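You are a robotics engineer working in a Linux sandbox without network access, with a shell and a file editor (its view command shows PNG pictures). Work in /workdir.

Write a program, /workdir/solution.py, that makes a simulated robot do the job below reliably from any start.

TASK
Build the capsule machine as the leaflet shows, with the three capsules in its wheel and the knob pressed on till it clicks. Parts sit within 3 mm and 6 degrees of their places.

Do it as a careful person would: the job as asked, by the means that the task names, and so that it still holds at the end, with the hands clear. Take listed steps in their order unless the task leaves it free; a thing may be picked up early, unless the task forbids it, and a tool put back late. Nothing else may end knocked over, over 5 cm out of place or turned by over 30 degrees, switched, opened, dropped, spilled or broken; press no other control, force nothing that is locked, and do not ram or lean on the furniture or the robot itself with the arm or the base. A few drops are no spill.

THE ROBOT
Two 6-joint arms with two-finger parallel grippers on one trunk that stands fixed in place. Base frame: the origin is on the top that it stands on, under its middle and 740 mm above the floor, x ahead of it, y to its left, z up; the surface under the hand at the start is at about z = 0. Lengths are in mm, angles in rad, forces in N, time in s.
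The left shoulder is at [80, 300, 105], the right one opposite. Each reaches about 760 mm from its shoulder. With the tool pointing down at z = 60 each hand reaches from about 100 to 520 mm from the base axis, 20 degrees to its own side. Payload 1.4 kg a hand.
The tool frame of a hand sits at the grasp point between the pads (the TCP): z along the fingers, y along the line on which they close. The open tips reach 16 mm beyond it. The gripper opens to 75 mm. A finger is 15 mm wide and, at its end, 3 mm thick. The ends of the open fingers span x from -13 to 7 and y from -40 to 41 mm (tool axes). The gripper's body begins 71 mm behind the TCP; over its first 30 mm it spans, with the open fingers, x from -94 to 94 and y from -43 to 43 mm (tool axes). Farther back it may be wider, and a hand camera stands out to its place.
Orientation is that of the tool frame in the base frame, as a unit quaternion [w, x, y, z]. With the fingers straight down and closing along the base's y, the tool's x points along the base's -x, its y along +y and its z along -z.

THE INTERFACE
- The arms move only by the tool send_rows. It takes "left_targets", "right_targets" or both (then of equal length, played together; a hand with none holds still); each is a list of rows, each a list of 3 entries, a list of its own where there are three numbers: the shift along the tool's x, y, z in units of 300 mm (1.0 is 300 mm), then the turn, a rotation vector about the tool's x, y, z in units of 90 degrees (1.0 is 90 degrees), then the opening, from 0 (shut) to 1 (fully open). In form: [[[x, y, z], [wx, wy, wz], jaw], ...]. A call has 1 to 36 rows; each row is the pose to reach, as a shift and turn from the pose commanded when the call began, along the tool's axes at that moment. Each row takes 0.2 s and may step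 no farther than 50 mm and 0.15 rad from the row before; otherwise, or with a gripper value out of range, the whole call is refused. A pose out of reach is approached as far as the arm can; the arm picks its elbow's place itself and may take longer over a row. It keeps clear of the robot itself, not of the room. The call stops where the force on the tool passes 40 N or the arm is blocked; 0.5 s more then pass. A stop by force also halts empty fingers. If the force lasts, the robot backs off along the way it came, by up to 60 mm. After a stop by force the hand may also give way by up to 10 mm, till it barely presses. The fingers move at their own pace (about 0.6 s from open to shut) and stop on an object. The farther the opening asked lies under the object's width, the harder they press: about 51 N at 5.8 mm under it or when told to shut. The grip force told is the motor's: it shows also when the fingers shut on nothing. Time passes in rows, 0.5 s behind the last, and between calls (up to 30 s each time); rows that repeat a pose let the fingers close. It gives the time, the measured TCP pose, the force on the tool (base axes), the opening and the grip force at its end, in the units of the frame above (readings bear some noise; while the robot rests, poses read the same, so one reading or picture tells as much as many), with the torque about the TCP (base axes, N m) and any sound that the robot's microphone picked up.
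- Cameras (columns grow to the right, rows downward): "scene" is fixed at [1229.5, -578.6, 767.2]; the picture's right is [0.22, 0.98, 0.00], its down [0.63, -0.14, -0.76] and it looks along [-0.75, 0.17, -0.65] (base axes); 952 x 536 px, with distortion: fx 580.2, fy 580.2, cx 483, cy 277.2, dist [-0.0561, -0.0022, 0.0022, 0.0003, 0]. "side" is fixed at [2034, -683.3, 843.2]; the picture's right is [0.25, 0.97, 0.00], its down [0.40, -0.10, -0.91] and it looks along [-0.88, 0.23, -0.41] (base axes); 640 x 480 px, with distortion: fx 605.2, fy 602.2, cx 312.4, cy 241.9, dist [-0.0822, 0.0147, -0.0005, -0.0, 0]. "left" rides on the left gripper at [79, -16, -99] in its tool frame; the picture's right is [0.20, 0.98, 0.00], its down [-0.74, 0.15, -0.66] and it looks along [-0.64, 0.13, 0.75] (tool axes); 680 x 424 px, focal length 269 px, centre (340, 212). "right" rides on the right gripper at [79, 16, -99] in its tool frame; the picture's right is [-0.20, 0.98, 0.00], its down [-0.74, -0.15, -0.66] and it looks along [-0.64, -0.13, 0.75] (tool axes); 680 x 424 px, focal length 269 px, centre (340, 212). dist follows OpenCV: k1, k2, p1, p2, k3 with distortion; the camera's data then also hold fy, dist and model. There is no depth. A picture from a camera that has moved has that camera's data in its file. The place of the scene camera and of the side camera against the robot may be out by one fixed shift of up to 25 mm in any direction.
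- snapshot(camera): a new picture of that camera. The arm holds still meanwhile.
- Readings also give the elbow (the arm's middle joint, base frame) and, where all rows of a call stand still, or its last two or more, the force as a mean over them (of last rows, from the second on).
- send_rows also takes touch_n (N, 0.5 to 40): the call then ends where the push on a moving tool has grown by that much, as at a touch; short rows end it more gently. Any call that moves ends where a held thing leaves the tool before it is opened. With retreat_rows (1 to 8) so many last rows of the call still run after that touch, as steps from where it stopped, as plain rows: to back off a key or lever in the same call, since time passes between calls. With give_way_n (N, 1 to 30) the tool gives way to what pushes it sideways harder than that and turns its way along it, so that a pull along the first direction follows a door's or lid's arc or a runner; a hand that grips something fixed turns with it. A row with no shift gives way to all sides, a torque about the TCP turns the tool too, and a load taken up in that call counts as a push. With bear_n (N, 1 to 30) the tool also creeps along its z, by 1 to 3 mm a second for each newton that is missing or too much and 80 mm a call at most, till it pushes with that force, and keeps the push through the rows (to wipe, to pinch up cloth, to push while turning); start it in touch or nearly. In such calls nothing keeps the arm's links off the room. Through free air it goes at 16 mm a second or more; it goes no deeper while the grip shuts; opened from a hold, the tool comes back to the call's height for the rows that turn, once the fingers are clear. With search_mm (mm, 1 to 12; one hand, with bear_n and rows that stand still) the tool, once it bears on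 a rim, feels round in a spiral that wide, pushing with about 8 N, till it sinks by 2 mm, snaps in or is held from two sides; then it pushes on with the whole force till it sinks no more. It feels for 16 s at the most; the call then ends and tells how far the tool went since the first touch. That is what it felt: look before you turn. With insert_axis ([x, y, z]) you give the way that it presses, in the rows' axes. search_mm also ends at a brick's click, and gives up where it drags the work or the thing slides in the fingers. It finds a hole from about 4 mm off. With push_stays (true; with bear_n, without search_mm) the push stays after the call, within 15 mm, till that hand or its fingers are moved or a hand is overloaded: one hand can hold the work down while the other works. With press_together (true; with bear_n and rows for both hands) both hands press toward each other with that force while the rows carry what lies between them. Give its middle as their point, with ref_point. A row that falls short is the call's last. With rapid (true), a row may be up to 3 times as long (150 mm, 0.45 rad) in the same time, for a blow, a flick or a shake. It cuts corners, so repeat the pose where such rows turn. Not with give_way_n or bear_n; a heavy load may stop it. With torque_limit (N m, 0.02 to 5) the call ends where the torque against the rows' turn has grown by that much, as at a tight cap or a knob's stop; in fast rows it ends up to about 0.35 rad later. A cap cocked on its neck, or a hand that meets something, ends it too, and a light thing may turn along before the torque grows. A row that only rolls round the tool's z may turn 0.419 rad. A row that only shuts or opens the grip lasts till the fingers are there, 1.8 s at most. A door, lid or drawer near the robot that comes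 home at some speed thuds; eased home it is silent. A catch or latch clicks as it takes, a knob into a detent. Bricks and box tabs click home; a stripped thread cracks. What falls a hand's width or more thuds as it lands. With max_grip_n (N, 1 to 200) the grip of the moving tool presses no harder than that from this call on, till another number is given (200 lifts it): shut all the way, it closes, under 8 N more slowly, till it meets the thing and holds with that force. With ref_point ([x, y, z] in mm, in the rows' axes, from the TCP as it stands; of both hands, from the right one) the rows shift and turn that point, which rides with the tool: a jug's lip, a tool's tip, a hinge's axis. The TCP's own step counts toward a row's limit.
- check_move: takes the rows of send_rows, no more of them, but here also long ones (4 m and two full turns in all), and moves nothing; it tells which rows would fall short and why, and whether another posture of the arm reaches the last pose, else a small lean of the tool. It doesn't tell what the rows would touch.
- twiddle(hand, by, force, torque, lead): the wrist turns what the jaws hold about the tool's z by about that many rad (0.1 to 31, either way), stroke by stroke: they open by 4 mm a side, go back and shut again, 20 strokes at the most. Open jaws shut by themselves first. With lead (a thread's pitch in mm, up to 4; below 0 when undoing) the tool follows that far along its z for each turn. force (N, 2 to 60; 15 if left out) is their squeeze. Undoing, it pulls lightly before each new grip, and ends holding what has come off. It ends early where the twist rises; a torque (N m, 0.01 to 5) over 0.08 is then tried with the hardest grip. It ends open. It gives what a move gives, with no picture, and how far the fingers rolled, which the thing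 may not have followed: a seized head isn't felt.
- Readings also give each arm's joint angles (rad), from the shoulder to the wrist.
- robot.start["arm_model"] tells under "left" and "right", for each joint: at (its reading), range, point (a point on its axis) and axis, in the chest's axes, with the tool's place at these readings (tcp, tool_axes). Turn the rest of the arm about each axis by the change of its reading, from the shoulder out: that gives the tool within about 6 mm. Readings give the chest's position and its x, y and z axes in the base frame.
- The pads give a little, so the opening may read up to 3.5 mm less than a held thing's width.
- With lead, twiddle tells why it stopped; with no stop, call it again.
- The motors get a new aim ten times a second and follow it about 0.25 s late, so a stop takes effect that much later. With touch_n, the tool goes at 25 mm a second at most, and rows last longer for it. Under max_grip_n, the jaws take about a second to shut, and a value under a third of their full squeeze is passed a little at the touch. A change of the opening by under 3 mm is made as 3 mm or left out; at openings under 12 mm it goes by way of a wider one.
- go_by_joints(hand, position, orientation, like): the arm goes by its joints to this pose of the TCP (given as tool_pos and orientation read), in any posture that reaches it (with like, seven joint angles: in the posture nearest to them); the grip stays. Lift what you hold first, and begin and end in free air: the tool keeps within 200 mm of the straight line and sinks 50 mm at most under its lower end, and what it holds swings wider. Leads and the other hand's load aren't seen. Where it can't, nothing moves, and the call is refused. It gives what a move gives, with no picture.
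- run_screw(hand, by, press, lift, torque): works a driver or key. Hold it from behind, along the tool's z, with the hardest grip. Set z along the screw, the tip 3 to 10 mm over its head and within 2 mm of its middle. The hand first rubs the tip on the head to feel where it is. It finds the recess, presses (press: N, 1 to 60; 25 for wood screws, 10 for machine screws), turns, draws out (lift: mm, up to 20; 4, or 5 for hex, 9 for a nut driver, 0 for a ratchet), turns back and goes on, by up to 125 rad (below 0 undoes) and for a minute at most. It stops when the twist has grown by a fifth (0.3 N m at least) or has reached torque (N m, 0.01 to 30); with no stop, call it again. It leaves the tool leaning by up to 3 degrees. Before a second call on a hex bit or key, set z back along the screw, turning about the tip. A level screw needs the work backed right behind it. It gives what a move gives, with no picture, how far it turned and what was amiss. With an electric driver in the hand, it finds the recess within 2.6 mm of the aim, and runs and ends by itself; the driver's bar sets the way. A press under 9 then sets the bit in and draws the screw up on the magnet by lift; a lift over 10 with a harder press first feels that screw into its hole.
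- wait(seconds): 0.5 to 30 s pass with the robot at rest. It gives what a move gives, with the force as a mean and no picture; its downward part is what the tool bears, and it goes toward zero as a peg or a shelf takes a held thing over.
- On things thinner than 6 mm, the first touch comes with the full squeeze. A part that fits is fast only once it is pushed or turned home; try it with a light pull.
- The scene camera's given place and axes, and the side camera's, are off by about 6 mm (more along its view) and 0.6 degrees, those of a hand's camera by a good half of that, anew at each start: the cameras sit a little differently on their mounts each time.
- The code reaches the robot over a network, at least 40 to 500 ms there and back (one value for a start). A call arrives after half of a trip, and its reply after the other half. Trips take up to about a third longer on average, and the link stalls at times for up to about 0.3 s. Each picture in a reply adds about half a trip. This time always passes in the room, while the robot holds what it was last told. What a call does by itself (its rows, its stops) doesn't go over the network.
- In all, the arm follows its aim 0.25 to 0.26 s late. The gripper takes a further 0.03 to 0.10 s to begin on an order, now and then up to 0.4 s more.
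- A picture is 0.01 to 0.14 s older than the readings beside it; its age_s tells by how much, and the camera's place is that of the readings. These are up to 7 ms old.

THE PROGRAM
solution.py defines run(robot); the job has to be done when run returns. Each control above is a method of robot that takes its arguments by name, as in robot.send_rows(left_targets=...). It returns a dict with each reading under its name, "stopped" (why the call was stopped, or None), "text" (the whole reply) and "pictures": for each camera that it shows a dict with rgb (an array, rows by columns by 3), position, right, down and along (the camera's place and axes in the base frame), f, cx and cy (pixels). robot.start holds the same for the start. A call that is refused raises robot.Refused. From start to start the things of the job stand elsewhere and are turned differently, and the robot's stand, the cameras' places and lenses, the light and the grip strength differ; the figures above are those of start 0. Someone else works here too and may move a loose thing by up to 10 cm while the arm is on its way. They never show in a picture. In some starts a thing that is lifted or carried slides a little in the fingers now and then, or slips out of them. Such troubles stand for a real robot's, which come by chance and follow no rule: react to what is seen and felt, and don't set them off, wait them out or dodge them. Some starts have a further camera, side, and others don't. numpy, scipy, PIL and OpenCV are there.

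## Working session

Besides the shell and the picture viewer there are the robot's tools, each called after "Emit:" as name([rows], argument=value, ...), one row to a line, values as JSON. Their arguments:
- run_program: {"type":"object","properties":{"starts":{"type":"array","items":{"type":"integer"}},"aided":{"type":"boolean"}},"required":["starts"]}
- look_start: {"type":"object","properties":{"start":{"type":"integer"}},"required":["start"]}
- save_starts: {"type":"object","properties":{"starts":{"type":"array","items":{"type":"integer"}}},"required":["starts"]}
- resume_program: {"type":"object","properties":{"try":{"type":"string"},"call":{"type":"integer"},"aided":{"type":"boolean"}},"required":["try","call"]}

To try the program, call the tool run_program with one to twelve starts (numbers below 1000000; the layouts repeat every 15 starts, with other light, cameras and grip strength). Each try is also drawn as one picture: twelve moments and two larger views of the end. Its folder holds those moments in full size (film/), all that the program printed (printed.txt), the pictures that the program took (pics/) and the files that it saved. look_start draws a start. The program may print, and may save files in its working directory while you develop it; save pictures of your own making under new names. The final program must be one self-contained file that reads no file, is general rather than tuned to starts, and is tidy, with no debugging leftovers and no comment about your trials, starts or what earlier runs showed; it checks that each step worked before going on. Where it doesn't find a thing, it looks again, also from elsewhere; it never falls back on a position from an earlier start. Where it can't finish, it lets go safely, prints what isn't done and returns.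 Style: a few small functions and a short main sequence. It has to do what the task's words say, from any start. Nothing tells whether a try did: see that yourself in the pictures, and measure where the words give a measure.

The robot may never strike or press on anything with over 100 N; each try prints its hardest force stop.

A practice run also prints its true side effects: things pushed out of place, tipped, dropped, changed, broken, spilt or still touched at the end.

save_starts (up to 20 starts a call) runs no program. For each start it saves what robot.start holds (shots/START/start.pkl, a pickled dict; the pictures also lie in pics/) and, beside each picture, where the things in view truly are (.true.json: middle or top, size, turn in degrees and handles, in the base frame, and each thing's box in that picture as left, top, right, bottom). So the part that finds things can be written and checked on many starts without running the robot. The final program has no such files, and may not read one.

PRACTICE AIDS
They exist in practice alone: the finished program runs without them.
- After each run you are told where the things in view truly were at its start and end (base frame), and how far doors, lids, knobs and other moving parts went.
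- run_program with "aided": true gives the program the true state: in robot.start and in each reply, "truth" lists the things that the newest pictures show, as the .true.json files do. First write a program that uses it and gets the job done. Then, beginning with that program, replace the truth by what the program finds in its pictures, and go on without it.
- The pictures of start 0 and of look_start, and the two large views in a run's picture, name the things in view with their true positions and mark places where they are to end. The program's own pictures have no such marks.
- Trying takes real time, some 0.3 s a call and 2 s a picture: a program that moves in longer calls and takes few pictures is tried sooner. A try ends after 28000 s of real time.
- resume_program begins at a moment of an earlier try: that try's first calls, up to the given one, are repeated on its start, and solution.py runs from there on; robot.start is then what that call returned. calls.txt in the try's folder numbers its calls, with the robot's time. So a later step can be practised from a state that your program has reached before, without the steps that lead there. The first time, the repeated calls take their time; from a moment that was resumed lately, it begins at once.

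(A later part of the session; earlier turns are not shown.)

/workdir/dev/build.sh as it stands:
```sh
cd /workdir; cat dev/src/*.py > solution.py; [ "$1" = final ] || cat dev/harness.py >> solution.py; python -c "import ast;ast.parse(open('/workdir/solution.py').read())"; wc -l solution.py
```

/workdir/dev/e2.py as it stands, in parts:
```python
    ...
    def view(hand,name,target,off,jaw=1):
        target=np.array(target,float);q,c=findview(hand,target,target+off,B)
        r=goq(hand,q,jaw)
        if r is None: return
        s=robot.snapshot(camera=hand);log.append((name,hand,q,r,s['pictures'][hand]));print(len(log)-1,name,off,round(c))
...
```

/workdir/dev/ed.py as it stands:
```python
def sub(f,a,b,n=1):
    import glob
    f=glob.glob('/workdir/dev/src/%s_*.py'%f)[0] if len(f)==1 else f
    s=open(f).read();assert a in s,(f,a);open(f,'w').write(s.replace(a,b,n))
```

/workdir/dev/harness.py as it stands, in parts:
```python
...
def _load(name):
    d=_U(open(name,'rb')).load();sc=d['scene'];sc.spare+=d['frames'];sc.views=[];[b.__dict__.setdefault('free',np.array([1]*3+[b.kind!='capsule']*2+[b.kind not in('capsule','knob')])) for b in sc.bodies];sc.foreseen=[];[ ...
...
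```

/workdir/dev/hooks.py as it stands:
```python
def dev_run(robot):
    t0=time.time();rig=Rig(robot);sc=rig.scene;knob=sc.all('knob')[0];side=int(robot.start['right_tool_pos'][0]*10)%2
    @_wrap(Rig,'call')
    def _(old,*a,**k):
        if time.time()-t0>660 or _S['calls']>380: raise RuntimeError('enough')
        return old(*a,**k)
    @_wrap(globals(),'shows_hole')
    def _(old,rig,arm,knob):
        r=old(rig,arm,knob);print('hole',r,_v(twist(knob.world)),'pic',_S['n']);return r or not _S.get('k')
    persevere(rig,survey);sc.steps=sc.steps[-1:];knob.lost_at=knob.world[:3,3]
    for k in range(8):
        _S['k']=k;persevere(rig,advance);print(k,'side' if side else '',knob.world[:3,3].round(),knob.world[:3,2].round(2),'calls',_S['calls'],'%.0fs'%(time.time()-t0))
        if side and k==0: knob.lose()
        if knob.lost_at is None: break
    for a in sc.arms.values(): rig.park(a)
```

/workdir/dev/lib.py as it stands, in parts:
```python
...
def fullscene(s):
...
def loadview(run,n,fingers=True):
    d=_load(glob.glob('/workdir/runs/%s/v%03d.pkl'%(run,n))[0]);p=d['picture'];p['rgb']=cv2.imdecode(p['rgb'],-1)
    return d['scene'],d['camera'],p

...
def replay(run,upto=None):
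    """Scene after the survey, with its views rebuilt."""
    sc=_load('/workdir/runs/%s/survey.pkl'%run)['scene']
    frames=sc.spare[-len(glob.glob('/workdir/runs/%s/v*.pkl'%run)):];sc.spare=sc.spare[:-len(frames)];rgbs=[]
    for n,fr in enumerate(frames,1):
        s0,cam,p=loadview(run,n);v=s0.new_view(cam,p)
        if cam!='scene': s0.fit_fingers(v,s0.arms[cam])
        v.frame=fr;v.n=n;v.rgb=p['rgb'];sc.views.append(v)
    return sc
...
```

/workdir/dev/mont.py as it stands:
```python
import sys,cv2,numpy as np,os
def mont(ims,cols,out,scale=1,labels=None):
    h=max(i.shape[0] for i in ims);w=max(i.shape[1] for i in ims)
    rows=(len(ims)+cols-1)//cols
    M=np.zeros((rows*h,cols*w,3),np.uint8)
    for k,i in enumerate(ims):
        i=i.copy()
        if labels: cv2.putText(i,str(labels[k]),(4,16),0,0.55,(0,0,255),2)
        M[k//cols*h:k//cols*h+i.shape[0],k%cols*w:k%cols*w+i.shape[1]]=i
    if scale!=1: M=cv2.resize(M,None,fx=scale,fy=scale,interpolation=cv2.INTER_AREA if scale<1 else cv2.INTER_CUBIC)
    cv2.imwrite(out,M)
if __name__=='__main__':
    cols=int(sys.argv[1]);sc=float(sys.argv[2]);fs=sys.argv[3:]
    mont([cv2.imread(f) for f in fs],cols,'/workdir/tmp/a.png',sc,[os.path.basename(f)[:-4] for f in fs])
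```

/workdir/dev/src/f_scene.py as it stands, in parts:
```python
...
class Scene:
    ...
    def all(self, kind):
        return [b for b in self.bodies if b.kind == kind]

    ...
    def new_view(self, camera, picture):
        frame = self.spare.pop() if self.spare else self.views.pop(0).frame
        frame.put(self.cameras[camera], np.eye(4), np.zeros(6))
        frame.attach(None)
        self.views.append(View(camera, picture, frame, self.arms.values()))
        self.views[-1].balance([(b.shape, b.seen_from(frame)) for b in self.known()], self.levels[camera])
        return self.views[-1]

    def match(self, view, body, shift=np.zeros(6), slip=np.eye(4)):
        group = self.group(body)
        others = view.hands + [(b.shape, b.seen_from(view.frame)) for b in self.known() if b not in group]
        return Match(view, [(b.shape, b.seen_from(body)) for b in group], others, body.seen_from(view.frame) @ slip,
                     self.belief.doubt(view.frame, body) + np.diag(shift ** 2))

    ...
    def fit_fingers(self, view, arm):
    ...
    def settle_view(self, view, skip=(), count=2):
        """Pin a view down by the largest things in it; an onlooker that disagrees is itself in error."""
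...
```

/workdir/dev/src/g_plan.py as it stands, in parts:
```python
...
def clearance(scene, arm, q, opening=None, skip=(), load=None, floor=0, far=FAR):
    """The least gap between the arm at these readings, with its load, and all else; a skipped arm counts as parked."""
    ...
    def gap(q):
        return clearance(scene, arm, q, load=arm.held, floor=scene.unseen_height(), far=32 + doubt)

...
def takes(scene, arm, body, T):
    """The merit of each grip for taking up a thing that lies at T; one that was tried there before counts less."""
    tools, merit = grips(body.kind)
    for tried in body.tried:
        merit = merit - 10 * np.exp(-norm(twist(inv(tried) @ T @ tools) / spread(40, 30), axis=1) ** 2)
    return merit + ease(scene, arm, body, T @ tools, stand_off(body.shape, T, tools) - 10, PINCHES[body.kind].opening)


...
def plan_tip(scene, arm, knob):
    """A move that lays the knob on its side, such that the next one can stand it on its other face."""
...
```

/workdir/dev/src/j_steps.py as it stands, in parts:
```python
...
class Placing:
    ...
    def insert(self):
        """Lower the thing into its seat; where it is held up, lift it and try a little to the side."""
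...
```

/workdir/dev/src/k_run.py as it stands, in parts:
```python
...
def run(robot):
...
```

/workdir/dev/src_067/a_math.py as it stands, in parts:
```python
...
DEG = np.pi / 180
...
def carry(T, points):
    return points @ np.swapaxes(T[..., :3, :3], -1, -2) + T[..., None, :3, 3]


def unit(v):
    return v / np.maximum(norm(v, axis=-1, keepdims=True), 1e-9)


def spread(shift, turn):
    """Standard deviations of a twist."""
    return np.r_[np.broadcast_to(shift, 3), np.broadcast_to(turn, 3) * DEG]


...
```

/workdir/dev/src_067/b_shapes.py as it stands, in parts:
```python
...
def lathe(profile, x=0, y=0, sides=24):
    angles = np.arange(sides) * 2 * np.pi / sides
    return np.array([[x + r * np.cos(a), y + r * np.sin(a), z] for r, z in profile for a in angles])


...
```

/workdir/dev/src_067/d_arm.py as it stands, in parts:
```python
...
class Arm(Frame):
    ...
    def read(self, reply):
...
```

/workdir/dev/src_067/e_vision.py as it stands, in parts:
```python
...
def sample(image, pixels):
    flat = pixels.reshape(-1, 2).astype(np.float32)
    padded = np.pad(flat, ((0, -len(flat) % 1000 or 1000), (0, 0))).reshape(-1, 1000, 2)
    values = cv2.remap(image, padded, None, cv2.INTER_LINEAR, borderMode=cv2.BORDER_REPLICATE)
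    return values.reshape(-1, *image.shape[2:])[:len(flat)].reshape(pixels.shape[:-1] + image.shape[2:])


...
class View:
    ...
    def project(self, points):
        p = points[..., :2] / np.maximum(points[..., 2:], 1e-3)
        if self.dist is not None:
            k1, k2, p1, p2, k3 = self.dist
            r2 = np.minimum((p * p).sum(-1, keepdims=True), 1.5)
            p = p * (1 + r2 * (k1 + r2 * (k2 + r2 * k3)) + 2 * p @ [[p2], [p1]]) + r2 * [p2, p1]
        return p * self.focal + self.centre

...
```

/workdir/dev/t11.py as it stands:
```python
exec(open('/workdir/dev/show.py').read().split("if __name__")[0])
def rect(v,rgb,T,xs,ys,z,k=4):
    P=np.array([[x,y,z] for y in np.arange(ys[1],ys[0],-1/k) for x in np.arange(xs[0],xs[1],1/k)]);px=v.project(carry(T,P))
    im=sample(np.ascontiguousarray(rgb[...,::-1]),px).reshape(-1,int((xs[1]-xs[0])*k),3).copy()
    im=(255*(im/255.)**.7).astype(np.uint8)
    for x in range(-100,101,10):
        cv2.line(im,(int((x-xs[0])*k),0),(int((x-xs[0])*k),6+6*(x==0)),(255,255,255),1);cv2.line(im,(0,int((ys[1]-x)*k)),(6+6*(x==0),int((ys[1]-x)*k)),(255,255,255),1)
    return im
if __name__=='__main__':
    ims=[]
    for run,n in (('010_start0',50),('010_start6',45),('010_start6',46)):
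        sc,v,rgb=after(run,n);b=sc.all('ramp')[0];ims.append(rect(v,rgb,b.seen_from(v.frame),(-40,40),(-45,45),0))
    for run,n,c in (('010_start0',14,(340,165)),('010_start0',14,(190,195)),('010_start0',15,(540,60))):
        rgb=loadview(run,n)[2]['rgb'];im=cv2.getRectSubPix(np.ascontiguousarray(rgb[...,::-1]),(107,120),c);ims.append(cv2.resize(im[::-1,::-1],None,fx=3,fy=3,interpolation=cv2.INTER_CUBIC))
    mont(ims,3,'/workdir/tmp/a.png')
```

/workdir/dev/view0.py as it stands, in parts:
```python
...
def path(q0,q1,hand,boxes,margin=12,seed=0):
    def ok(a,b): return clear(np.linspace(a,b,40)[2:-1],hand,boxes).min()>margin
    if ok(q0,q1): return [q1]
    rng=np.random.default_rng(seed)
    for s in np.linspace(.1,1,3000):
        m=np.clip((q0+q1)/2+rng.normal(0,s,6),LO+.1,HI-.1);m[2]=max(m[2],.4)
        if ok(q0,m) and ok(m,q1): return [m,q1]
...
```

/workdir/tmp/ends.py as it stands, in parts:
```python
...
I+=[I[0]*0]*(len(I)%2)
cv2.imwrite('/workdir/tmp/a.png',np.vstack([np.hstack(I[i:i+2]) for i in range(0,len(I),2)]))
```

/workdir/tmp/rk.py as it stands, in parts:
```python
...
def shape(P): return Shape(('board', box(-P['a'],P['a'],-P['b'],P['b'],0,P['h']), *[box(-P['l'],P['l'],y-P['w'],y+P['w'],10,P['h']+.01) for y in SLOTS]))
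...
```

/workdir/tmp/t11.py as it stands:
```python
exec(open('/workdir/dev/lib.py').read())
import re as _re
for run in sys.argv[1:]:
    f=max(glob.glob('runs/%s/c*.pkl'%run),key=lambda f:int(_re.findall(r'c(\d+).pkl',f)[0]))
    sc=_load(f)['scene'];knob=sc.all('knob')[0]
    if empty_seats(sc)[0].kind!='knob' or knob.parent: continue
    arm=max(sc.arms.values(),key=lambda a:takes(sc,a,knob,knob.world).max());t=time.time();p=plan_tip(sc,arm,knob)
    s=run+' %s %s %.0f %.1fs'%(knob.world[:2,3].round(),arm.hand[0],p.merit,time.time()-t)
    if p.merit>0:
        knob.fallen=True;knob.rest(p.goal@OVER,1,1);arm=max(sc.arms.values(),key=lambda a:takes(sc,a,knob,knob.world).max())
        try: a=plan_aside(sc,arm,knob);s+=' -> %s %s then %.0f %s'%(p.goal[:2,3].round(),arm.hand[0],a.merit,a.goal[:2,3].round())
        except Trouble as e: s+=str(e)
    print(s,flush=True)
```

```bash
cd /workdir; for s in 14 4; do echo == $s; grep -n -A200 -m1 ADVANCE runs/068_start$s/log.txt | cut -d- -f2- | grep -v -E "fingers|view|fit v[0-9]+ (housing|deck|wheel|lid|leaflet|ramp|cup|capsule|rack|post)" | cut -c1-190 | head -$((s==14?100:60)); done
```

```text
== 14
79:[  9 c 26 t  72 cpu 13] ADVANCE knob
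[ 10 c 27 t  72 cpu 13]    fit v10 knob True q0.76 n89 s1.5 | 0.0 -0.1 0.1 0.0 0.0 -0.0
[ 10 c 29 t  91 cpu 14]    move r 560 to [ 498. -164.   78.] miss [-2.  -1.2 -2.5] [-0.1  0.1  0.4  0.2  0.1 -0. ] F [-3. -0.  0.] open 75.1
[ 11 c 34 t 104 cpu 18]    move r 38 to [ 511. -140.   55.] miss [-4.1 -1.8 -5.3] [-0.2  0.2  1.1  0.3  0.2 -0.1] F [-2.  0.  1.] open 62.1
[ 12 c 36 t 105 cpu 18]    move r 11 to [ 515. -139.   43.] miss [-1.1  1.9  0.4] [ 0.2 -0.4  0.8 -0.4 -0.3  0.2] F [-6.  1.  0.] open 62.1
[ 12 c 37 t 106 cpu 18]    move r 2 to [ 515. -139.   43.] miss [ 0.1 -1.   0.5] [-0.2 -0.4  0.6 -0.4 -0.2  0.2] F [-5.  0.  0.] open 62.1
[ 13 c 38 t 106 cpu 18]    fit v13 knob True q0.86 n120 s0.7 | 0.1 0.2 0.0 0.0 -0.0 -0.0
[ 13 c 39 t 108 cpu 18]    move r 7 to [ 515. -138.   36.] miss [-1.6  0.9 -3.3] [ 0.1  0.7 -0.3  0.6 -0.2 -0.2] F [-4. -1.  4.] open 62.1
[ 13 c 40 t 109 cpu 18]    move r 4 to [ 515. -138.   36.] miss [-0.1 -1.  -1.4] [-0.1  0.1  0.3 -0.1 -0.1  0.1] F [ 5. -0.  1.] open 62.1
[ 14 c 41 t 109 cpu 18]    fit v14 knob True q0.87 n120 s1.0 | 0.1 0.2 0.0 0.1 -0.0 -0.0
[ 14 c 42 t 111 cpu 18]    move r 8 to [ 515. -138.   26.] miss [-1.  -0.   5.8] [ 0.  -0.2 -0.8  1.6  0.1  0.2] F [ 2. -1.  5.] open 62.1
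[ 14 c 43 t 112 cpu 18]    move r 6 to [ 515. -138.   26.] miss [-1.1  0.1  5.7] [ 0.  -0.6 -0.   0.8 -0.   0.2] F [ 1. -1.  9.] open 61.8
[ 14 c 44 t 112 cpu 18]    move r 6 to [ 515. -138.   26.] miss [-1.2  0.1  5.2] [ 0.  -0.6  0.1  0.7 -0.   0.2] F [-5.  0.  7.] open 62.1
[ 14 c 45 t 114 cpu 18]    move r 5 to [ 515. -138.   26.] miss [-0.8  0.3  5. ] [ 0.  -0.5 -0.   0.7 -0.2  0.3] F [-8. -1.  8.] open 62.4
[ 14 c 46 t 114 cpu 18]    move r 5 to [ 515. -138.   26.] miss [-0.1  0.1  5. ] [ 0.  -0.1 -0.9  1.4 -0.   0.3] F [-7. -1.  8.] open 62.4
[ 15 c 47 t 114 cpu 18]    fit v15 knob True q0.86 n120 s1.8 | -0.3 0.1 -0.6 0.0 0.1 0.0
[ 15 c 48 t 116 cpu 18]    move r 8 to [ 515. -138.   25.] miss [-0.2  0.   7.5] [-0.  -0.2 -1.2  1.9 -0.   0.4] F [ 1. -2. 15.] open 62.1
[ 15 c 49 t 117 cpu 18]    move r 7 to [ 515. -138.   25.] miss [-0.2 -0.1  7.9] [-0.1 -1.   0.4  0.4 -0.5  0.6] F [ 0. -1. 15.] open 62.1
[ 15 c 51 t 119 cpu 18] TROUBLE the right arm is held up F[-9. -1. 14.] dq[-0.3 -4.8 -0.4  8.8 -2.2  3.5]
[ 15 c 52 t 122 cpu 18]    move r 30 to [ 515. -138.   65.] miss [-0.1 -1.  -3. ] [-0.1 -0.1  0.8 -1.1 -0.  -1.2] F [-0.  0. -3.] open 62.1
[ 15 c 53 t 124 cpu 18]    move l 30 to [338. 363. 390.] miss [1.7 0.4 2. ] [-0.3 -0.3  0.4 -1.  -0.6 -0.1] F [-2.  1. -3.] open 75.1
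[ 15 c 55 t 133 cpu 18]    move r 592 to [ 248. -494.  452.] miss [ 4.8 -8.5  5.4] [-0.3  0.4  0.5 -2.8  0.  -1. ] F [0. 0. 3.] open 62.1
[ 15 c 56 t 135 cpu 18]    move l 30 to [337. 362. 360.] miss [ 0.1 -0.4 -3.1] [0.1 0.1 0.3 0.2 0.3 0.2] F [ 1. -1.  2.] open 75.1
[ 15 c 56 t 135 cpu 18] ADVANCE knob
[ 16 c 57 t 135 cpu 19]    fit v16 knob True q0.78 n91 s1.1 | 5.0 5.4 0.8 -0.9 1.1 0.0
[ 16 c 59 t 142 cpu 19]    move r 562 to [ 510. -149.  105.] miss [  6.1  -0.9 -12.3] [-0.1  1.6  0.2 -1.6  0.7  0.1] F [-0. -1.  1.] open 62.1
[ 17 c 63 t 165 cpu 34]    move r 47 to [ 503. -135.   54.] miss [ 5.1 -0.1  1.5] [-0.1  0.3  0.1 -1.7  0.3 -0.7] F [ 4.  2. -1.] open 62.1
[ 18 c 65 t 167 cpu 35]    move r 18 to [ 503. -132.   36.] miss [-1.2 -1.  -7.5] [ 0.   0.9  0.2 -0.2  0.1 -0.3] F [0. 0. 1.] open 62.1
[ 18 c 66 t 168 cpu 35]    move r 7 to [ 503. -132.   36.] miss [-0.2  1.1 -4.2] [ 0.1  0.6  0.  -0.3 -0.1  0.2] F [ 2.  0. -2.] open 62.1
[ 18 c 67 t 169 cpu 35]    move r 4 to [ 503. -132.   36.] miss [ 1.3 -0.6  1.3] [-0.1 -0.1  0.  -0.3 -0.  -0.3] F [ 1.  1. -2.] open 62.1
[ 18 c 68 t 170 cpu 35]    move r 2 to [ 503. -132.   36.] miss [ 0.1 -0.8 -2.5] [-0.   0.3  0.2 -0.3  0.1 -0.4] F [-3. -1.  1.] open 62.1
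[ 18 c 69 t 171 cpu 35]    move r 3 to [ 503. -132.   36.] miss [-0.7 -0.1 -1.9] [-0.   0.2  0.   0.1 -0.   0.1] F [ 0. -1. -2.] open 62.1
[ 19 c 70 t 171 cpu 35]    fit v19 knob True q0.76 n95 s4.5 | 0.1 -0.2 0.5 0.0 0.0 0.0
[ 19 c 71 t 173 cpu 35]    move r 5 to [ 503. -132.   29.] miss [1.4 0.  0.1] [-0.1  0.1  0.2 -0.7 -0.1  0.3] F [-1. -0.  1.] open 62.1
[ 20 c 72 t 173 cpu 35]    fit v20 knob True q0.73 n89 s4.3 | 0.0 -0.3 0.3 0.0 0.0 0.0
[ 20 c 73 t 174 cpu 35]    move r 12 to [ 503. -132.   18.] miss [-0.1  0.6 -0.8] [ 0.   0.2 -0.1  0.1 -0.1 -0.1] F [-1. -1.  2.] open 62.1
[ 21 c 74 t 174 cpu 35]    fit v21 knob True q0.69 n87 s3.8 | -0.3 -0.4 0.3 0.0 0.0 0.0
[ 21 c 75 t 176 cpu 35]    move r 2 to [ 503. -132.   18.] miss [1.1 1.3 0.9] [ 0.2  0.   0.1 -0.6  0.2 -0.1] F [ 2.  0. -0.] open 62.1
[ 21 c 76 t 177 cpu 35]    move r 2 to [ 503. -132.   18.] miss [0.9 0.7 0.6] [ 0.   0.   0.1 -0.5  0.  -0.1] F [ 0.  1. -1.] open 62.1
[ 21 c 78 t 179 cpu 35] GRASP off -1.2 0.4 0.4 -0.1 -0.4 -0.1 -> -1.6 0.2 0.4 -0.1 -0.5 0.0 open 38.9 51.5
[ 21 c 79 t 182 cpu 35]    move r 45 to [ 504. -131.   64.] miss [ 0.  -0.6 -2.2] [-0.1  0.1  0.5 -0.8 -0.  -0. ] F [ 0.  0. -3.] open 38.9
[ 22 c 80 t 182 cpu 35]    fit v22 knob True q0.70 n86 s1.8 | -0.5 0.2 2.5 0.9 -0.1 -0.0
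[ 22 c 82 t 192 cpu 35]    move r 102 to [ 524. -233.   53.] miss [ 1.4  0.2 -4.7] [-0.1  0.5 -0.1 -0.6 -0.4 -0.2] F [-1. -0.  1.] open 38.9
[ 23 c 83 t 192 cpu 35]    fit v23 knob True q0.75 n86 s0.6 | -0.6 -0.4 0.2 0.0 -0.0 -0.0
[ 23 c 83 t 192 cpu 35]  WATCH knob 0.6 -0.4 22.7 1.3 0.5 -0.5 | m10 
[ 23 c 84 t 194 cpu 35]    move r 5 to [ 524. -231.   41.] miss [1.8 1.  0.7] [-0.   0.1 -0.5 -0.1 -0.2 -0.2] F [4. 2. 0.] open 38.9
[ 23 c 85 t 194 cpu 35]    move r 2 to [ 524. -231.   41.] miss [-1.5 -0.1 -3.5] [ 0.1  0.1  0.8 -0.4  0.1  0. ] F [ 4.  2. -1.] open 38.9
[ 23 c 86 t 196 cpu 35]    move r 4 to [ 524. -231.   41.] miss [-2.6 -2.1 -1.4] [-0.  -0.1  0.9  0.1  0.4  0.2] F [ 1. -1. -2.] open 38.9
[ 23 c 87 t 197 cpu 35]    move r 4 to [ 524. -231.   41.] miss [5.1 1.3 3. ] [-0.1  0.  -0.9 -0.7  0.3 -0.1] F [-2. -1. -1.] open 38.9
[ 23 c 88 t 198 cpu 35]    move r 6 to [ 524. -231.   41.] miss [ 1.3  0.2 -1.1] [-0.   0.1  0.1 -0.5  0.1 -0.2] F [-0.  0.  0.] open 38.9
[ 24 c 89 t 198 cpu 35]    fit v24 knob True q0.76 n86 s0.2 | -0.1 -0.0 0.0 0.1 -0.0 0.0
[ 24 c 89 t 198 cpu 35]  WATCH knob 1.3 1.0 16.1 0.1 -0.2 0.2 | m10 
[ 24 c 90 t 199 cpu 35]    move r 2 to [ 524. -231.   41.] miss [-0.3 -0.2 -0.8] [-0.   0.   0.2 -0.  -0.  -0.2] F [ 5.  3. -1.] open 38.9
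[ 25 c 91 t 199 cpu 36]    fit v25 knob True q0.75 n86 s0.2 | -0.1 -0.0 0.0 -0.0 0.0 0.0
[ 25 c 91 t 199 cpu 36]  WATCH knob -0.2 0.3 16.9 -0.1 0.2 0.2 | m10 
[ 25 c 92 t 201 cpu 36]    move r 2 to [ 524. -231.   38.] miss [-1.2 -0.1 -2.4] [ 0.1  0.   0.6 -0.3 -0.   0.1] F [-3. -1. -0.] open 38.9
[ 25 c 93 t 202 cpu 36]    move r 1 to [ 524. -231.   36.] miss [1.1 0.  0.8] [-0.1  0.  -0.3 -0.1  0.   0.1] F [-4. -3. -0.] open 38.9
[ 25 c 94 t 203 cpu 36]    move r 3 to [ 524. -231.   34.] miss [1.3 1.6 1.2] [ 0.1  0.1 -0.5 -0.   0.   0.2] F [ 2. -1.  0.] open 38.9
[ 25 c 95 t 204 cpu 36]    move r 2 to [ 524. -231.   34.] miss [ 0.7 -0.2  1.5] [-0.1 -0.2 -0.1 -0.1  0.   0.1] F [-2. -1. -0.] open 38.9
[ 25 c 96 t 205 cpu 36]    move r 2 to [ 524. -231.   34.] miss [-0.5  0.8 -1.2] [ 0.1  0.1  0.1 -0.1 -0.1 -0. ] F [-1. -0.  1.] open 38.9
[ 25 c 97 t 206 cpu 36]    move r 5 to [ 524. -231.   28.] miss [-0.9 -0.2  1.5] [ 0.  -0.2  0.   0.4  0.  -0.2] F [0. 1. 3.] open 38.9
[ 25 c 98 t 207 cpu 36]    move r 5 to [ 524. -231.   25.] miss [-1.   0.2  4.9] [ 0.1 -0.4 -0.4  1.   0.  -0.2] F [-1. -2.  2.] open 38.9
[ 25 c 99 t 208 cpu 36]    move r 5 to [ 524. -231.   25.] miss [-1.1  0.4  4.1] [ 0.1 -0.4 -0.2  0.8 -0.1 -0.2] F [-1. -2.  4.] open 38.9
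[ 25 c100 t 210 cpu 36]    move r 5 to [ 524. -231.   24.] miss [-0.5  1.2  4. ] [ 0.1 -0.4 -0.5  0.8 -0.4 -0.2] F [ 2.  0. 11.] open 38.9
[ 25 c101 t 211 cpu 36]    move r 5 to [ 524. -231.   23.] miss [-1.5  1.7  1.8] [-0.1 -0.5 -0.4  0.7 -1.6 -0.2] F [ 3.  2. 14.] open 38.9
[ 25 c101 t 211 cpu 36]  SINK knob -1.5 1.7 1.5 1.4 0.6 -0.2 | m10 
[ 26 c102 t 211 cpu 36]    fit v26 knob True q0.73 n86 s0.1 | -0.0 -0.0 0.0 -0.0 0.0 -0.0
[ 26 c102 t 211 cpu 36]  WATCH knob -1.6 -0.9 5.1 0.8 0.6 -0.3 | m10 
[ 26 c103 t 213 cpu 36]    move r 0 to [ 522. -232.   28.] miss [-0.3 -2.1  3.8] [-0.1 -0.3  0.1  0.4  0.5 -0. ] F [2. 2. 6.] open 38.9
[ 26 c106 t 218 cpu 36]    move r 42 to [ 524. -234.   76.] miss [-1.3 -1.5 -2.2] [-0.1  0.4 -0.1  0.6  0.1 -0.1] F [ 0. -0. -2.] open 49.7
[ 26 c106 t 218 cpu 36]  RELEASE knob -0.2 -2.7 11.3 0.4 -0.3 -0.4 | m10 
[ 27 c107 t 218 cpu 36]    fit v27 knob True q0.75 n65 s1.2 | -4.5 4.3 0.1 2.3 0.8 -0.0
[ 27 c107 t 218 cpu 36] ADVANCE knob
[ 29 c111 t 226 cpu 36]    move r 184 to [ 428. -250.  227.] miss [ 0.8  1.1 -0.9] [ 0.2  0.7 -0.7  0.5  0.2  0.1] F [3. 1. 2.] open 49.7
[ 30 c112 t 226 cpu 37]    fit v30 knob True q0.61 n89 s1.5 | -8.1 -5.3 1.0 0.6 3.6 0.0
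[ 30 c112 t 226 cpu 37] find knob True 523.0 -230.3 19.6 92.1 1.9 2.0
[ 30 c116 t 238 cpu 39]    move r 191 to [ 524. -250.   61.] miss [-1.3 -0.5  1.8] [ 0.1 -0.1 -0.3  0.6  0.5 -0.1] F [-6.  3. -1.] open 61.8
[ 31 c118 t 240 cpu 39]    move r 8 to [ 523. -254.   54.] miss [-0.4  2.2 -2.7] [ 0.3  0.7 -0.5  0.4 -0.1 -0.1] F [ 5. -0.  2.] open 61.8
[ 31 c119 t 241 cpu 39]    move r 3 to [ 523. -254.   54.] miss [-0.3 -0.5 -0.5] [-0.2 -0.3  0.7 -0.6 -0.3  0.2] F [ 5. -1. -0.] open 61.8
[ 32 c120 t 241 cpu 39]    fit v32 knob True q0.60 n145 s0.1 | 0.0 0.4 0.3 0.2 -0.0 0.0
[ 32 c121 t 243 cpu 39]    move r 13 to [ 523. -254.   40.] miss [-1.   0.7  2.6] [ 0.1 -0.4  0.2  0.2 -0.   0.1] F [ 0. -0.  2.] open 61.8
[ 32 c122 t 244 cpu 39]    move r 3 to [ 523. -254.   40.] miss [ 0.5 -0.8  1.2] [-0.1 -0.3  0.3 -0.3 -0.   0.1] F [-4.  2.  0.] open 61.8
[ 33 c123 t 244 cpu 40]    fit v33 knob True q0.56 n120 s2.4 | 0.0 0.1 0.3 0.1 0.0 -0.0
[ 33 c124 t 245 cpu 40]    move r 16 to [ 523. -255.   26.] miss [-2.4  0.4  0.4] [ 0.1 -0.5  0.8 -0.1  0.1  0.1] F [-1.  0.  1.] open 61.8
[ 33 c125 t 246 cpu 40]    move r 3 to [ 523. -255.   26.] miss [-1.5 -0.5 -6.5] [-0.1  0.7  0.3 -0.1  0.1 -0.3] F [-6.  2. -0.] open 61.8
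== 4
78:[  9 c 27 t  77 cpu 14] ADVANCE knob
[ 10 c 28 t  77 cpu 14]    fit v10 knob True q0.77 n79 s0.5 | 0.3 0.1 0.2 0.0 -0.0 -0.0
[ 10 c 30 t  98 cpu 14]    move r 675 to [337.  66.  86.] miss [ 3.9  0.7 -0.4] [-0.2  0.1 -0.  -0.7  0.3 -0.2] F [-1. -0.  2.] open 75.1
[ 11 c 35 t 112 cpu 16]    move r 39 to [319.  65.  51.] miss [ 0.3  0.2 -2.4] [-0.2  0.4 -0.1 -0.  -0.5 -0.3] F [2. 4. 0.] open 61.9
[ 12 c 37 t 114 cpu 16]    move r 14 to [318.  66.  36.] miss [-1.8  0.6  1.2] [ 0.3 -0.1 -0.2  0.5  0.1  0. ] F [1. 0. 1.] open 61.9
[ 12 c 38 t 115 cpu 16]    move r 2 to [318.  66.  36.] miss [1.2 0.3 1. ] [-0.1 -0.  -0.1 -0.1  0.1  0.3] F [-0.  0.  2.] open 61.9
[ 13 c 39 t 115 cpu 16]    fit v13 knob True q0.79 n113 s1.6 | 0.8 -0.3 0.1 0.1 -0.1 -0.1
[ 13 c 40 t 117 cpu 16]    move r 9 to [318.  66.  29.] miss [-1.  -1.9 -3.2] [ 0.   0.1  0.5 -0.2  0.1  0.1] F [-1.  0.  1.] open 61.9
[ 13 c 41 t 118 cpu 16]    move r 4 to [318.  66.  29.] miss [-0.7 -1.3 -1.7] [ 0.  -0.   0.4 -0.2  0.1  0.1] F [ 0. -0. -2.] open 61.9
[ 13 c 42 t 119 cpu 16]    move r 2 to [318.  66.  29.] miss [0.  0.1 0.5] [ 0.  -0.  -0.1  0.2  0.1  0.1] F [-1. -2. -2.] open 61.9
[ 14 c 43 t 119 cpu 17]    fit v14 knob True q0.77 n89 s0.7 | 0.0 -0.0 0.1 0.0 -0.0 -0.0
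[ 14 c 44 t 121 cpu 17]    move r 10 to [319.  66.  18.] miss [-1.2 -1.4  1.9] [ 0.1 -0.6  0.5  0.   0.  -0. ] F [0. 1. 1.] open 61.9
[ 14 c 45 t 122 cpu 17]    move r 3 to [319.  66.  18.] miss [-0.6 -0.7 -2.5] [ 0.   0.2  0.3 -0.4 -0.1 -0.1] F [-2. -3. -0.] open 61.9
[ 14 c 46 t 123 cpu 17]    move r 3 to [319.  66.  18.] miss [ 0. -2. -2.] [-0.1  0.   0.3 -0.1  0.  -0.1] F [-0.  0. -2.] open 61.9
[ 14 c 47 t 124 cpu 17]    move r 3 to [319.  66.  18.] miss [-0.8  0.6  0. ] [ 0.2  0.  -0.1  0.   0.1 -0.1] F [ 1. -0. -2.] open 61.9
[ 15 c 48 t 124 cpu 17]    fit v15 knob True q0.73 n88 s1.2 | -0.6 0.2 -0.2 -0.1 0.0 0.1
[ 15 c 50 t 127 cpu 17] GRASP off -0.8 0.1 0.0 0.0 -0.2 0.0 -> -0.1 0.0 0.5 0.1 -0.1 0.1 open 38.2 53.4
[ 15 c 51 t 130 cpu 17]    move r 45 to [319.  67.  63.] miss [ 1.  -1.  -2.6] [-0.2  0.2  0.4 -0.6 -0.  -0. ] F [-0.  0. -2.] open 38.2
[ 16 c 52 t 130 cpu 17]    fit v16 knob True q0.73 n87 s0.9 | -0.6 0.5 -0.7 0.3 -0.4 -0.0
[ 16 c 54 t 140 cpu 17]    move r 95 to [228.  94.  53.] miss [-0.   0.2 -1.9] [ 0.1 -0.1  0.2 -0.5  0.5  0.2] F [-3. -3.  0.] open 38.2
[ 17 c 55 t 140 cpu 17]    fit v17 knob True q0.71 n87 s0.6 | -0.5 0.0 0.3 0.1 -0.6 -0.0
[ 17 c 55 t 140 cpu 17]  WATCH knob 0.5 0.1 27.6 -0.1 -1.1 -0.2 | m10 
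[ 17 c 56 t 142 cpu 17]    move r 10 to [228.  94.  41.] miss [ 0.5 -0.9 -3.9] [-0.1  0.5 -0.   0.   0.2  0. ] F [0. 1. 1.] open 38.2
[ 17 c 57 t 143 cpu 17]    move r 4 to [228.  94.  41.] miss [-1.   0.6 -1.6] [ 0.1  0.2  0.2 -0.3 -0.4 -0.2] F [ 2.  2. -2.] open 38.2
[ 17 c 58 t 144 cpu 17]    move r 2 to [228.  94.  41.] miss [-0.3 -0.6 -1.5] [-0.1  0.2  0.2  0.  -0.3 -0.2] F [-0. -0. -1.] open 38.2
[ 17 c 59 t 145 cpu 17]    move r 2 to [228.  94.  41.] miss [-1.2  0.3  1. ] [ 0.1 -0.1  0.1  0.1 -0.3  0. ] F [-0.  0. -2.] open 38.2
[ 17 c 60 t 146 cpu 17]    move r 2 to [228.  94.  41.] miss [ 0.5 -0.2 -1.6] [-0.1  0.1  0.2 -0.3  0.   0.2] F [-2. -2. -0.] open 38.2
[ 18 c 61 t 146 cpu 17]    fit v18 knob True q0.71 n87 s0.3 | -0.1 0.0 0.1 0.1 -0.1 -0.0
[ 18 c 61 t 146 cpu 17]  WATCH knob 0.6 -0.1 16.5 -0.2 0.0 -0.3 | m10 
[ 18 c 62 t 148 cpu 17]    move r 2 to [228.  94.  38.] miss [1.9 1.6 3. ] [-0.  -0.3 -0.5 -0.1  0.1 -0.1] F [-4. -4.  1.] open 38.2
[ 18 c 63 t 149 cpu 17]    move r 6 to [228.  94.  36.] miss [-0.4  0.1  0.8] [ 0.1 -0.1 -0.   0.1  0.1 -0.1] F [ 1. -0.  6.] open 38.2
[ 18 c 64 t 150 cpu 17]    move r 2 to [228.  94.  34.] miss [ 0.8 -0.4  2.3] [-0.1 -0.2 -0.2  0.3  0.1 -0.1] F [-2.  0.  5.] open 38.2
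[ 18 c 65 t 151 cpu 17]    move r 3 to [228.  94.  34.] miss [-0.4  0.1  2.3] [ 0.1 -0.2 -0.2  0.3  0.1 -0.1] F [-2. -2.  5.] open 38.2
[ 18 c 66 t 152 cpu 17]    move r 2 to [228.  94.  34.] miss [ 0.4 -0.6  2.2] [-0.1 -0.2 -0.1  0.3 -0.  -0.1] F [-4. -1.  5.] open 38.2
[ 18 c 67 t 153 cpu 17]    move r 5 to [228.  94.  31.] miss [-0.4  0.3  3.9] [ 0.1 -0.3 -0.3  0.6 -0.  -0.1] F [-1. -1.  8.] open 38.2
[ 18 c 68 t 154 cpu 17]    move r 5 to [228.  94.  30.] miss [1.1 0.3 4.7] [-0.1 -0.4 -0.6  0.6  0.2 -0.1] F [-1. -0. 11.] open 38.2
[ 18 c 69 t 156 cpu 17]    move r 5 to [228.  94.  30.] miss [0.5 0.5 3.9] [ 0.1 -0.3 -0.6  0.6  0.3 -0.1] F [ 1. -0. 15.] open 38.2
[ 18 c 70 t 158 cpu 17]    move r 5 to [228.  94.  29.] miss [ 1.5 -0.4  3.7] [-0.1 -0.3 -0.7  0.8  0.6 -0.2] F [-0. -1. 17.] open 38.2
[ 18 c 71 t 159 cpu 17]    move r 5 to [228.  94.  27.] miss [ 1.6 -0.5  5. ] [-0.1 -0.4 -0.9  1.   0.7 -0.1] F [-2. -1. 18.] open 38.2
[ 18 c 71 t 159 cpu 17]  SINK knob 1.6 -0.6 9.1 -0.2 -0.7 0.2 | m10 
[ 19 c 72 t 159 cpu 17]    fit v19 knob True q0.70 n87 s0.2 | -0.1 0.0 0.0 0.0 0.0 -0.0
[ 19 c 72 t 159 cpu 17]  WATCH knob 1.6 -0.6 9.2 -0.2 -0.7 0.2 | m10 
[ 19 c 73 t 161 cpu 17]    move r 0 to [230.  93.  32.] miss [-1.3  0.3  4. ] [ 0.  -0.3  0.1  0.4 -0.6  0.1] F [-2. -3.  6.] open 38.2
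[ 19 c 76 t 166 cpu 17]    move r 46 to [230.  96.  87.] miss [-0.4 -0.8 -1.4] [-0.   0.3  0.   0.3 -0.   0. ] F [-0. -1. -2.] open 49.1
[ 19 c 76 t 166 cpu 17]  RELEASE knob 2.1 1.6 18.2 0.7 -0.4 -0.1 | m10 
[ 20 c 77 t 166 cpu 17]    fit v20 knob True q0.67 n100 s3.9 | 18.6 12.0 -5.0 -5.0 1.3 0.1
[ 20 c 77 t 166 cpu 17] ADVANCE knob
[ 22 c 81 t 178 cpu 18]    move r 156 to [167.  32. 219.] miss [ 1.5 -1.2  0.5] [-0.4  0.2 -0.4  0.6 -0.1  0. ] F [2. 2. 2.] open 49.1
[ 23 c 82 t 178 cpu 18] find knob True 206.5 112.3 26.0 66.1 73.0 73.7
[ 23 c 82 t 178 cpu 20] TROUBLE no place to set the knob down
[ 23 c 83 t 182 cpu 20]    move r 30 to [169.  31. 249.] miss [2.2 0.4 2.5] [-0.1 -0.4  0.1 -0.7  0.3  0.1] F [-1. -2. -2.] open 49.1
[ 23 c 84 t 184 cpu 20]    move l 30 to [334. 350. 386.] miss [1.3 1.3 1.5] [ 0.1 -0.1  0.2 -0.7 -0.1  0. ] F [-2. -1. -4.] open 75.1
[ 23 c 86 t 194 cpu 20]    move r 572 to [ 245. -500.  452.] miss [1.1 0.2 1. ] [ 0.7 -0.4  0.7 -0.9  1.   0.5] F [ 0.  1. -2.] open 49.1
[ 23 c 87 t 196 cpu 20]    move l 28 to [334. 349. 359.] miss [-2.6 -1.8 -2.6] [-0.3  0.   0.   0.9 -0.1 -0. ] F [1. 1. 4.] open 75.1
[ 23 c 87 t 196 cpu 20] ADVANCE knob
[ 24 c 88 t 196 cpu 21]    fit v24 knob True q0.77 n81 s2.7 | 1.2 -6.3 3.3 0.2 -0.3 -0.0
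[ 24 c 88 t 196 cpu 23] TROUBLE no place to set the knob down
[ 24 c 89 t 202 cpu 23]    move r 30 to [ 247. -501.  484.] miss [-3.3  5.2  3.8] [ 0.4 -0.9 -0.   0.   0.  -0.5] F [-2.  0. -3.] open 49.1
[ 24 c 90 t 204 cpu 23]    move l 30 to [334. 347. 388.] miss [ 1.2 -0.5  2. ] [ 0.1 -0.2  0.2 -0.7  0.4  0.1] F [-0.  0. -3.] open 75.1
[ 24 c 91 t 207 cpu 23]    move r 35 to [ 246. -501.  453.] miss [-0.2 -0.2 -2.4] [-0.3  0.2  0.   0.5 -0.5 -0.5] F [1. 1. 2.] open 49.1
```

```bash
cd /workdir && cat > tmp/t13.py <<'E'
exec(open('/workdir/dev/lib.py').read())
I=[]
for run in('068_start14','068_start4'):
    fs=sorted(glob.glob('runs/%s/v*.pkl'%run))[10:];o=[]
    for f in fs:
        d=_load(f)
        if d['camera']=='scene': continue
        im=cv2.imdecode(d['picture']['rgb'],-1)[...,::-1];im=cv2.resize(im,(374,233),interpolation=cv2.INTER_AREA);cv2.putText(im,run[9:]+' '+f[-7:-4],(4,18),0,.6,(0,0,255),2);o.append(im)
    I+=o[-12:] if run[-2:]=='14' else o[-8:]
I+=[I[0]*0]*(-len(I)%4)
cv2.imwrite('tmp/a.png',np.vstack([np.hstack(I[i:i+4]) for i in range(0,len(I),4)]))
E
python tmp/t13.py
```

```text
(no output)
```

View /workdir/tmp/a.png

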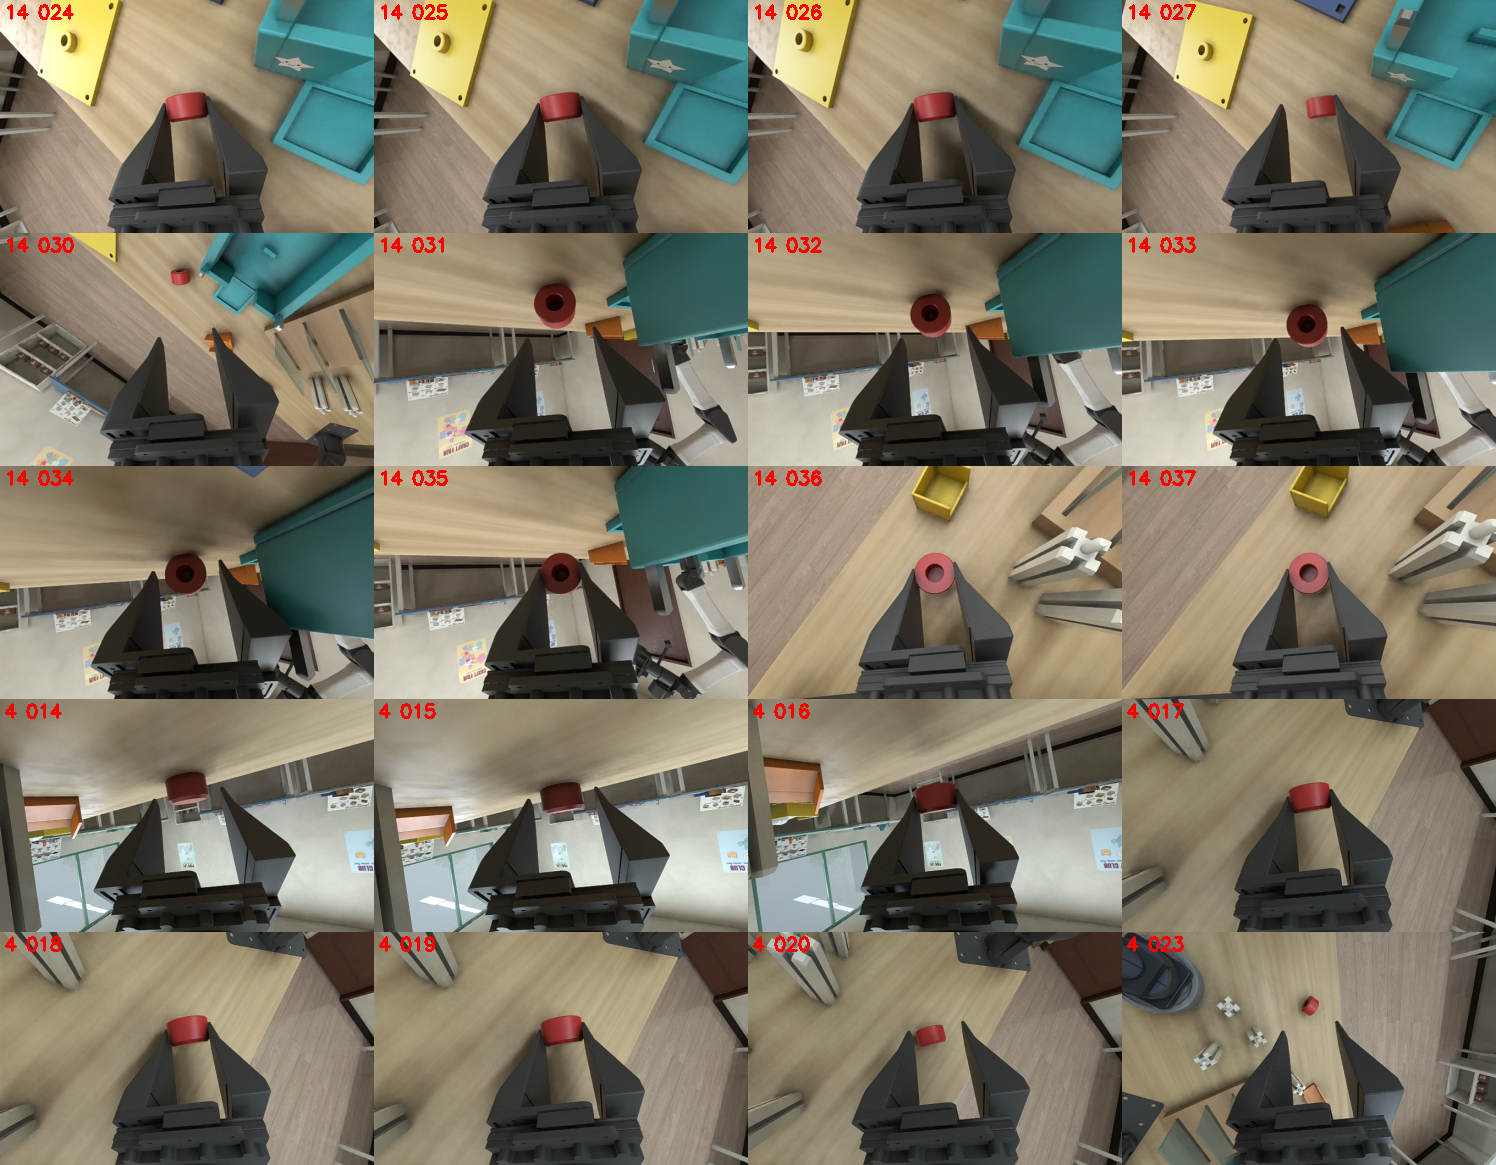

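```bash
cd /workdir && python - <<'E'
import sys;sys.path.insert(0,'dev')
from ed import sub
sub('g',"    if able.any():\n        gap[able] = clearance(scene, arm, q[able], opening","    able &= (body.kind != 'knob') | (carry(flat[first], HEEL)[:, 0, 2] > 0)\n    if able.any():\n        gap[able] = clearance(scene, arm, q[able], opening")
sub('d',"LINKS = sum(","HEEL = np.array([[-94, 0, -68]])\nLINKS = sum(")
sub('j',"190, 50), [knob])","190, 45), [knob])")
sub('j',"for r in (4, 13)]))","for r in (5, 13)]))")
sub('j',"np.median(sample(view.tone, view.project(rings))[:, 2].reshape(2, -1), 1)","np.quantile(sample(view.tone, view.project(rings))[:, 2].reshape(2, -1), 0.25, axis=1)")
E
cat > tmp/t14.py <<'E'
exec(open('/workdir/dev/lib.py').read())
for run,n,flip in [('068_start2',11,0),('068_start2',27,0),('068_start7',22,0),('068_start9',25,0),('068_start11',33,0),('068_start14',11,0),('068_start14',37,0),('068_start14',34,0),('068_start14',33,0)]:
    sc,cam,p=loadview(run,n);v=sc.new_view(cam,p);knob=sc.all('knob')[0]
    if not sc.arms[cam].held: sc.fit_fingers(v,sc.arms[cam])
    sc.settle_view(v,[knob]);m=sc.match(v,knob,spread(3,3))
    rings=carry(m.pose,lathe([(r,knob.shape.height) for r in (5,13)]));h,f=np.quantile(sample(v.tone,v.project(rings))[:,2].reshape(2,-1),.25,axis=1)
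    print(run,n,'ratio %.2f elev %.0f'%(h/f,np.arcsin(unit(inv(m.pose)[:3,3])[2])/DEG),flush=True)
E
cat > tmp/t15.py <<'E'
exec(open('/workdir/dev/lib.py').read())
_fs=free_spots
def free_spots(*a): return _fs(*a)[:5]
for s in map(int,sys.argv[1:]):
    st,tr,sc,v=fullscene(s);knob=sc.all('knob')[0]
    arm=max(sc.arms.values(),key=lambda a:takes(sc,a,knob,knob.world).max());print(s,arm.hand,'%.0f'%plan_tip(sc,arm,knob).merit,flush=True)
E
(timeout 45 python tmp/t15.py 1 5 6 8 10 12 13 14 4 0 > tmp/o1.txt 2>&1 &) ; timeout 25 python tmp/t14.py; timeout 25 python tmp/t11.py 040_start219 040_start221 040_start223 040_start224 040_start226 040_start234; sleep 8; cat tmp/o1.txt; grep -B12 -m2 "held up" runs/068_start14/log.txt | tail -8 | cut -c1-170
```

```text
068_start2 11 ratio 0.98 elev 51
068_start2 27 ratio 1.03 elev 54
068_start7 22 ratio 1.03 elev 51
068_start9 25 ratio 1.02 elev 50
068_start11 33 ratio 1.02 elev 58
068_start14 11 ratio 1.00 elev 49
068_start14 37 ratio 0.13 elev 73
068_start14 34 ratio 0.23 elev 77
068_start14 33 ratio 0.25 elev 73
040_start219 [223. 101.] r 45 0.7s -> [211.  67.] l then 46 [221.  61.]
040_start221 [387. -25.] r 45 1.2s -> [211.  67.] l then 46 [221.  61.]
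040_start223 [376. -50.] r 45 2.0s -> [264.  50.] l then 46 [292.  27.]
040_start224 [ 514. -129.] r 31 0.7s -> [371. -56.] r then 39 [381. -61.]
040_start226 [178.  26.] r 48 0.7s -> [230.  56.] r then 50 [221.  61.]
040_start234 [221. 103.] r 44 0.7s -> [230.  56.] r then 44 [221.  61.]
1 right -inf
5 right -inf
6 right 10
8 right -inf
10 right -inf
12 right 37
13 right -inf
[ 36 c141 t 273 cpu 41]    move r 4 to [195. 114.  37.] miss [ 0.8 -2.3  2.8] [-0.  -0.2  0.   1.   0.4 -0.2] F [-2. -5.  8.] open 36.5
[ 36 c142 t 274 cpu 41]    move r 4 to [195. 114.  37.] miss [ 0.8 -2.   2.8] [-0.  -0.2  0.   0.9  0.4 -0.2] F [-2. -7.  9.] open 36.5
[ 37 c143 t 274 cpu 41] view right
[ 37 c143 t 274 cpu 41]    fit v37 cup True q0.82 n315 s2.6 | -1.5 -0.5 -0.6 -0.1 0.1 -0.4
[ 37 c143 t 274 cpu 41]    fit v37 knob True q0.57 n123 s4.2 | -0.3 -0.0 0.3 -0.0 0.8 -0.0
[ 37 c143 t 274 cpu 41]  WATCH knob -0.5 -2.2 21.9 -1.7 -0.3 0.3 | m10 
[ 37 c144 t 275 cpu 41]    move r 4 to [195. 114.  37.] miss [-0.6 -1.7  3.9] [ 0.1  0.  -0.8  2.3  0.2 -0.3] F [-3. -4. 13.] open 36.5
[ 37 c146 t 277 cpu 41] TROUBLE the right arm is held up F[-3. -2. 17.] dq[ 0.3 -3.2 -1.9  9.7  2.1 -2.8]
```

```bash
cd /workdir && sed -i "s/side=int(robot.start\['right_tool_pos'\]\[0\]\*10)%2/side=0/;s/>660/>540/" dev/hooks.py && bash dev/build.sh; cat tmp/o1.txt | tail -3
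```

```text
2400 solution.py
13 right -inf
14 right 24
4 right 32
```

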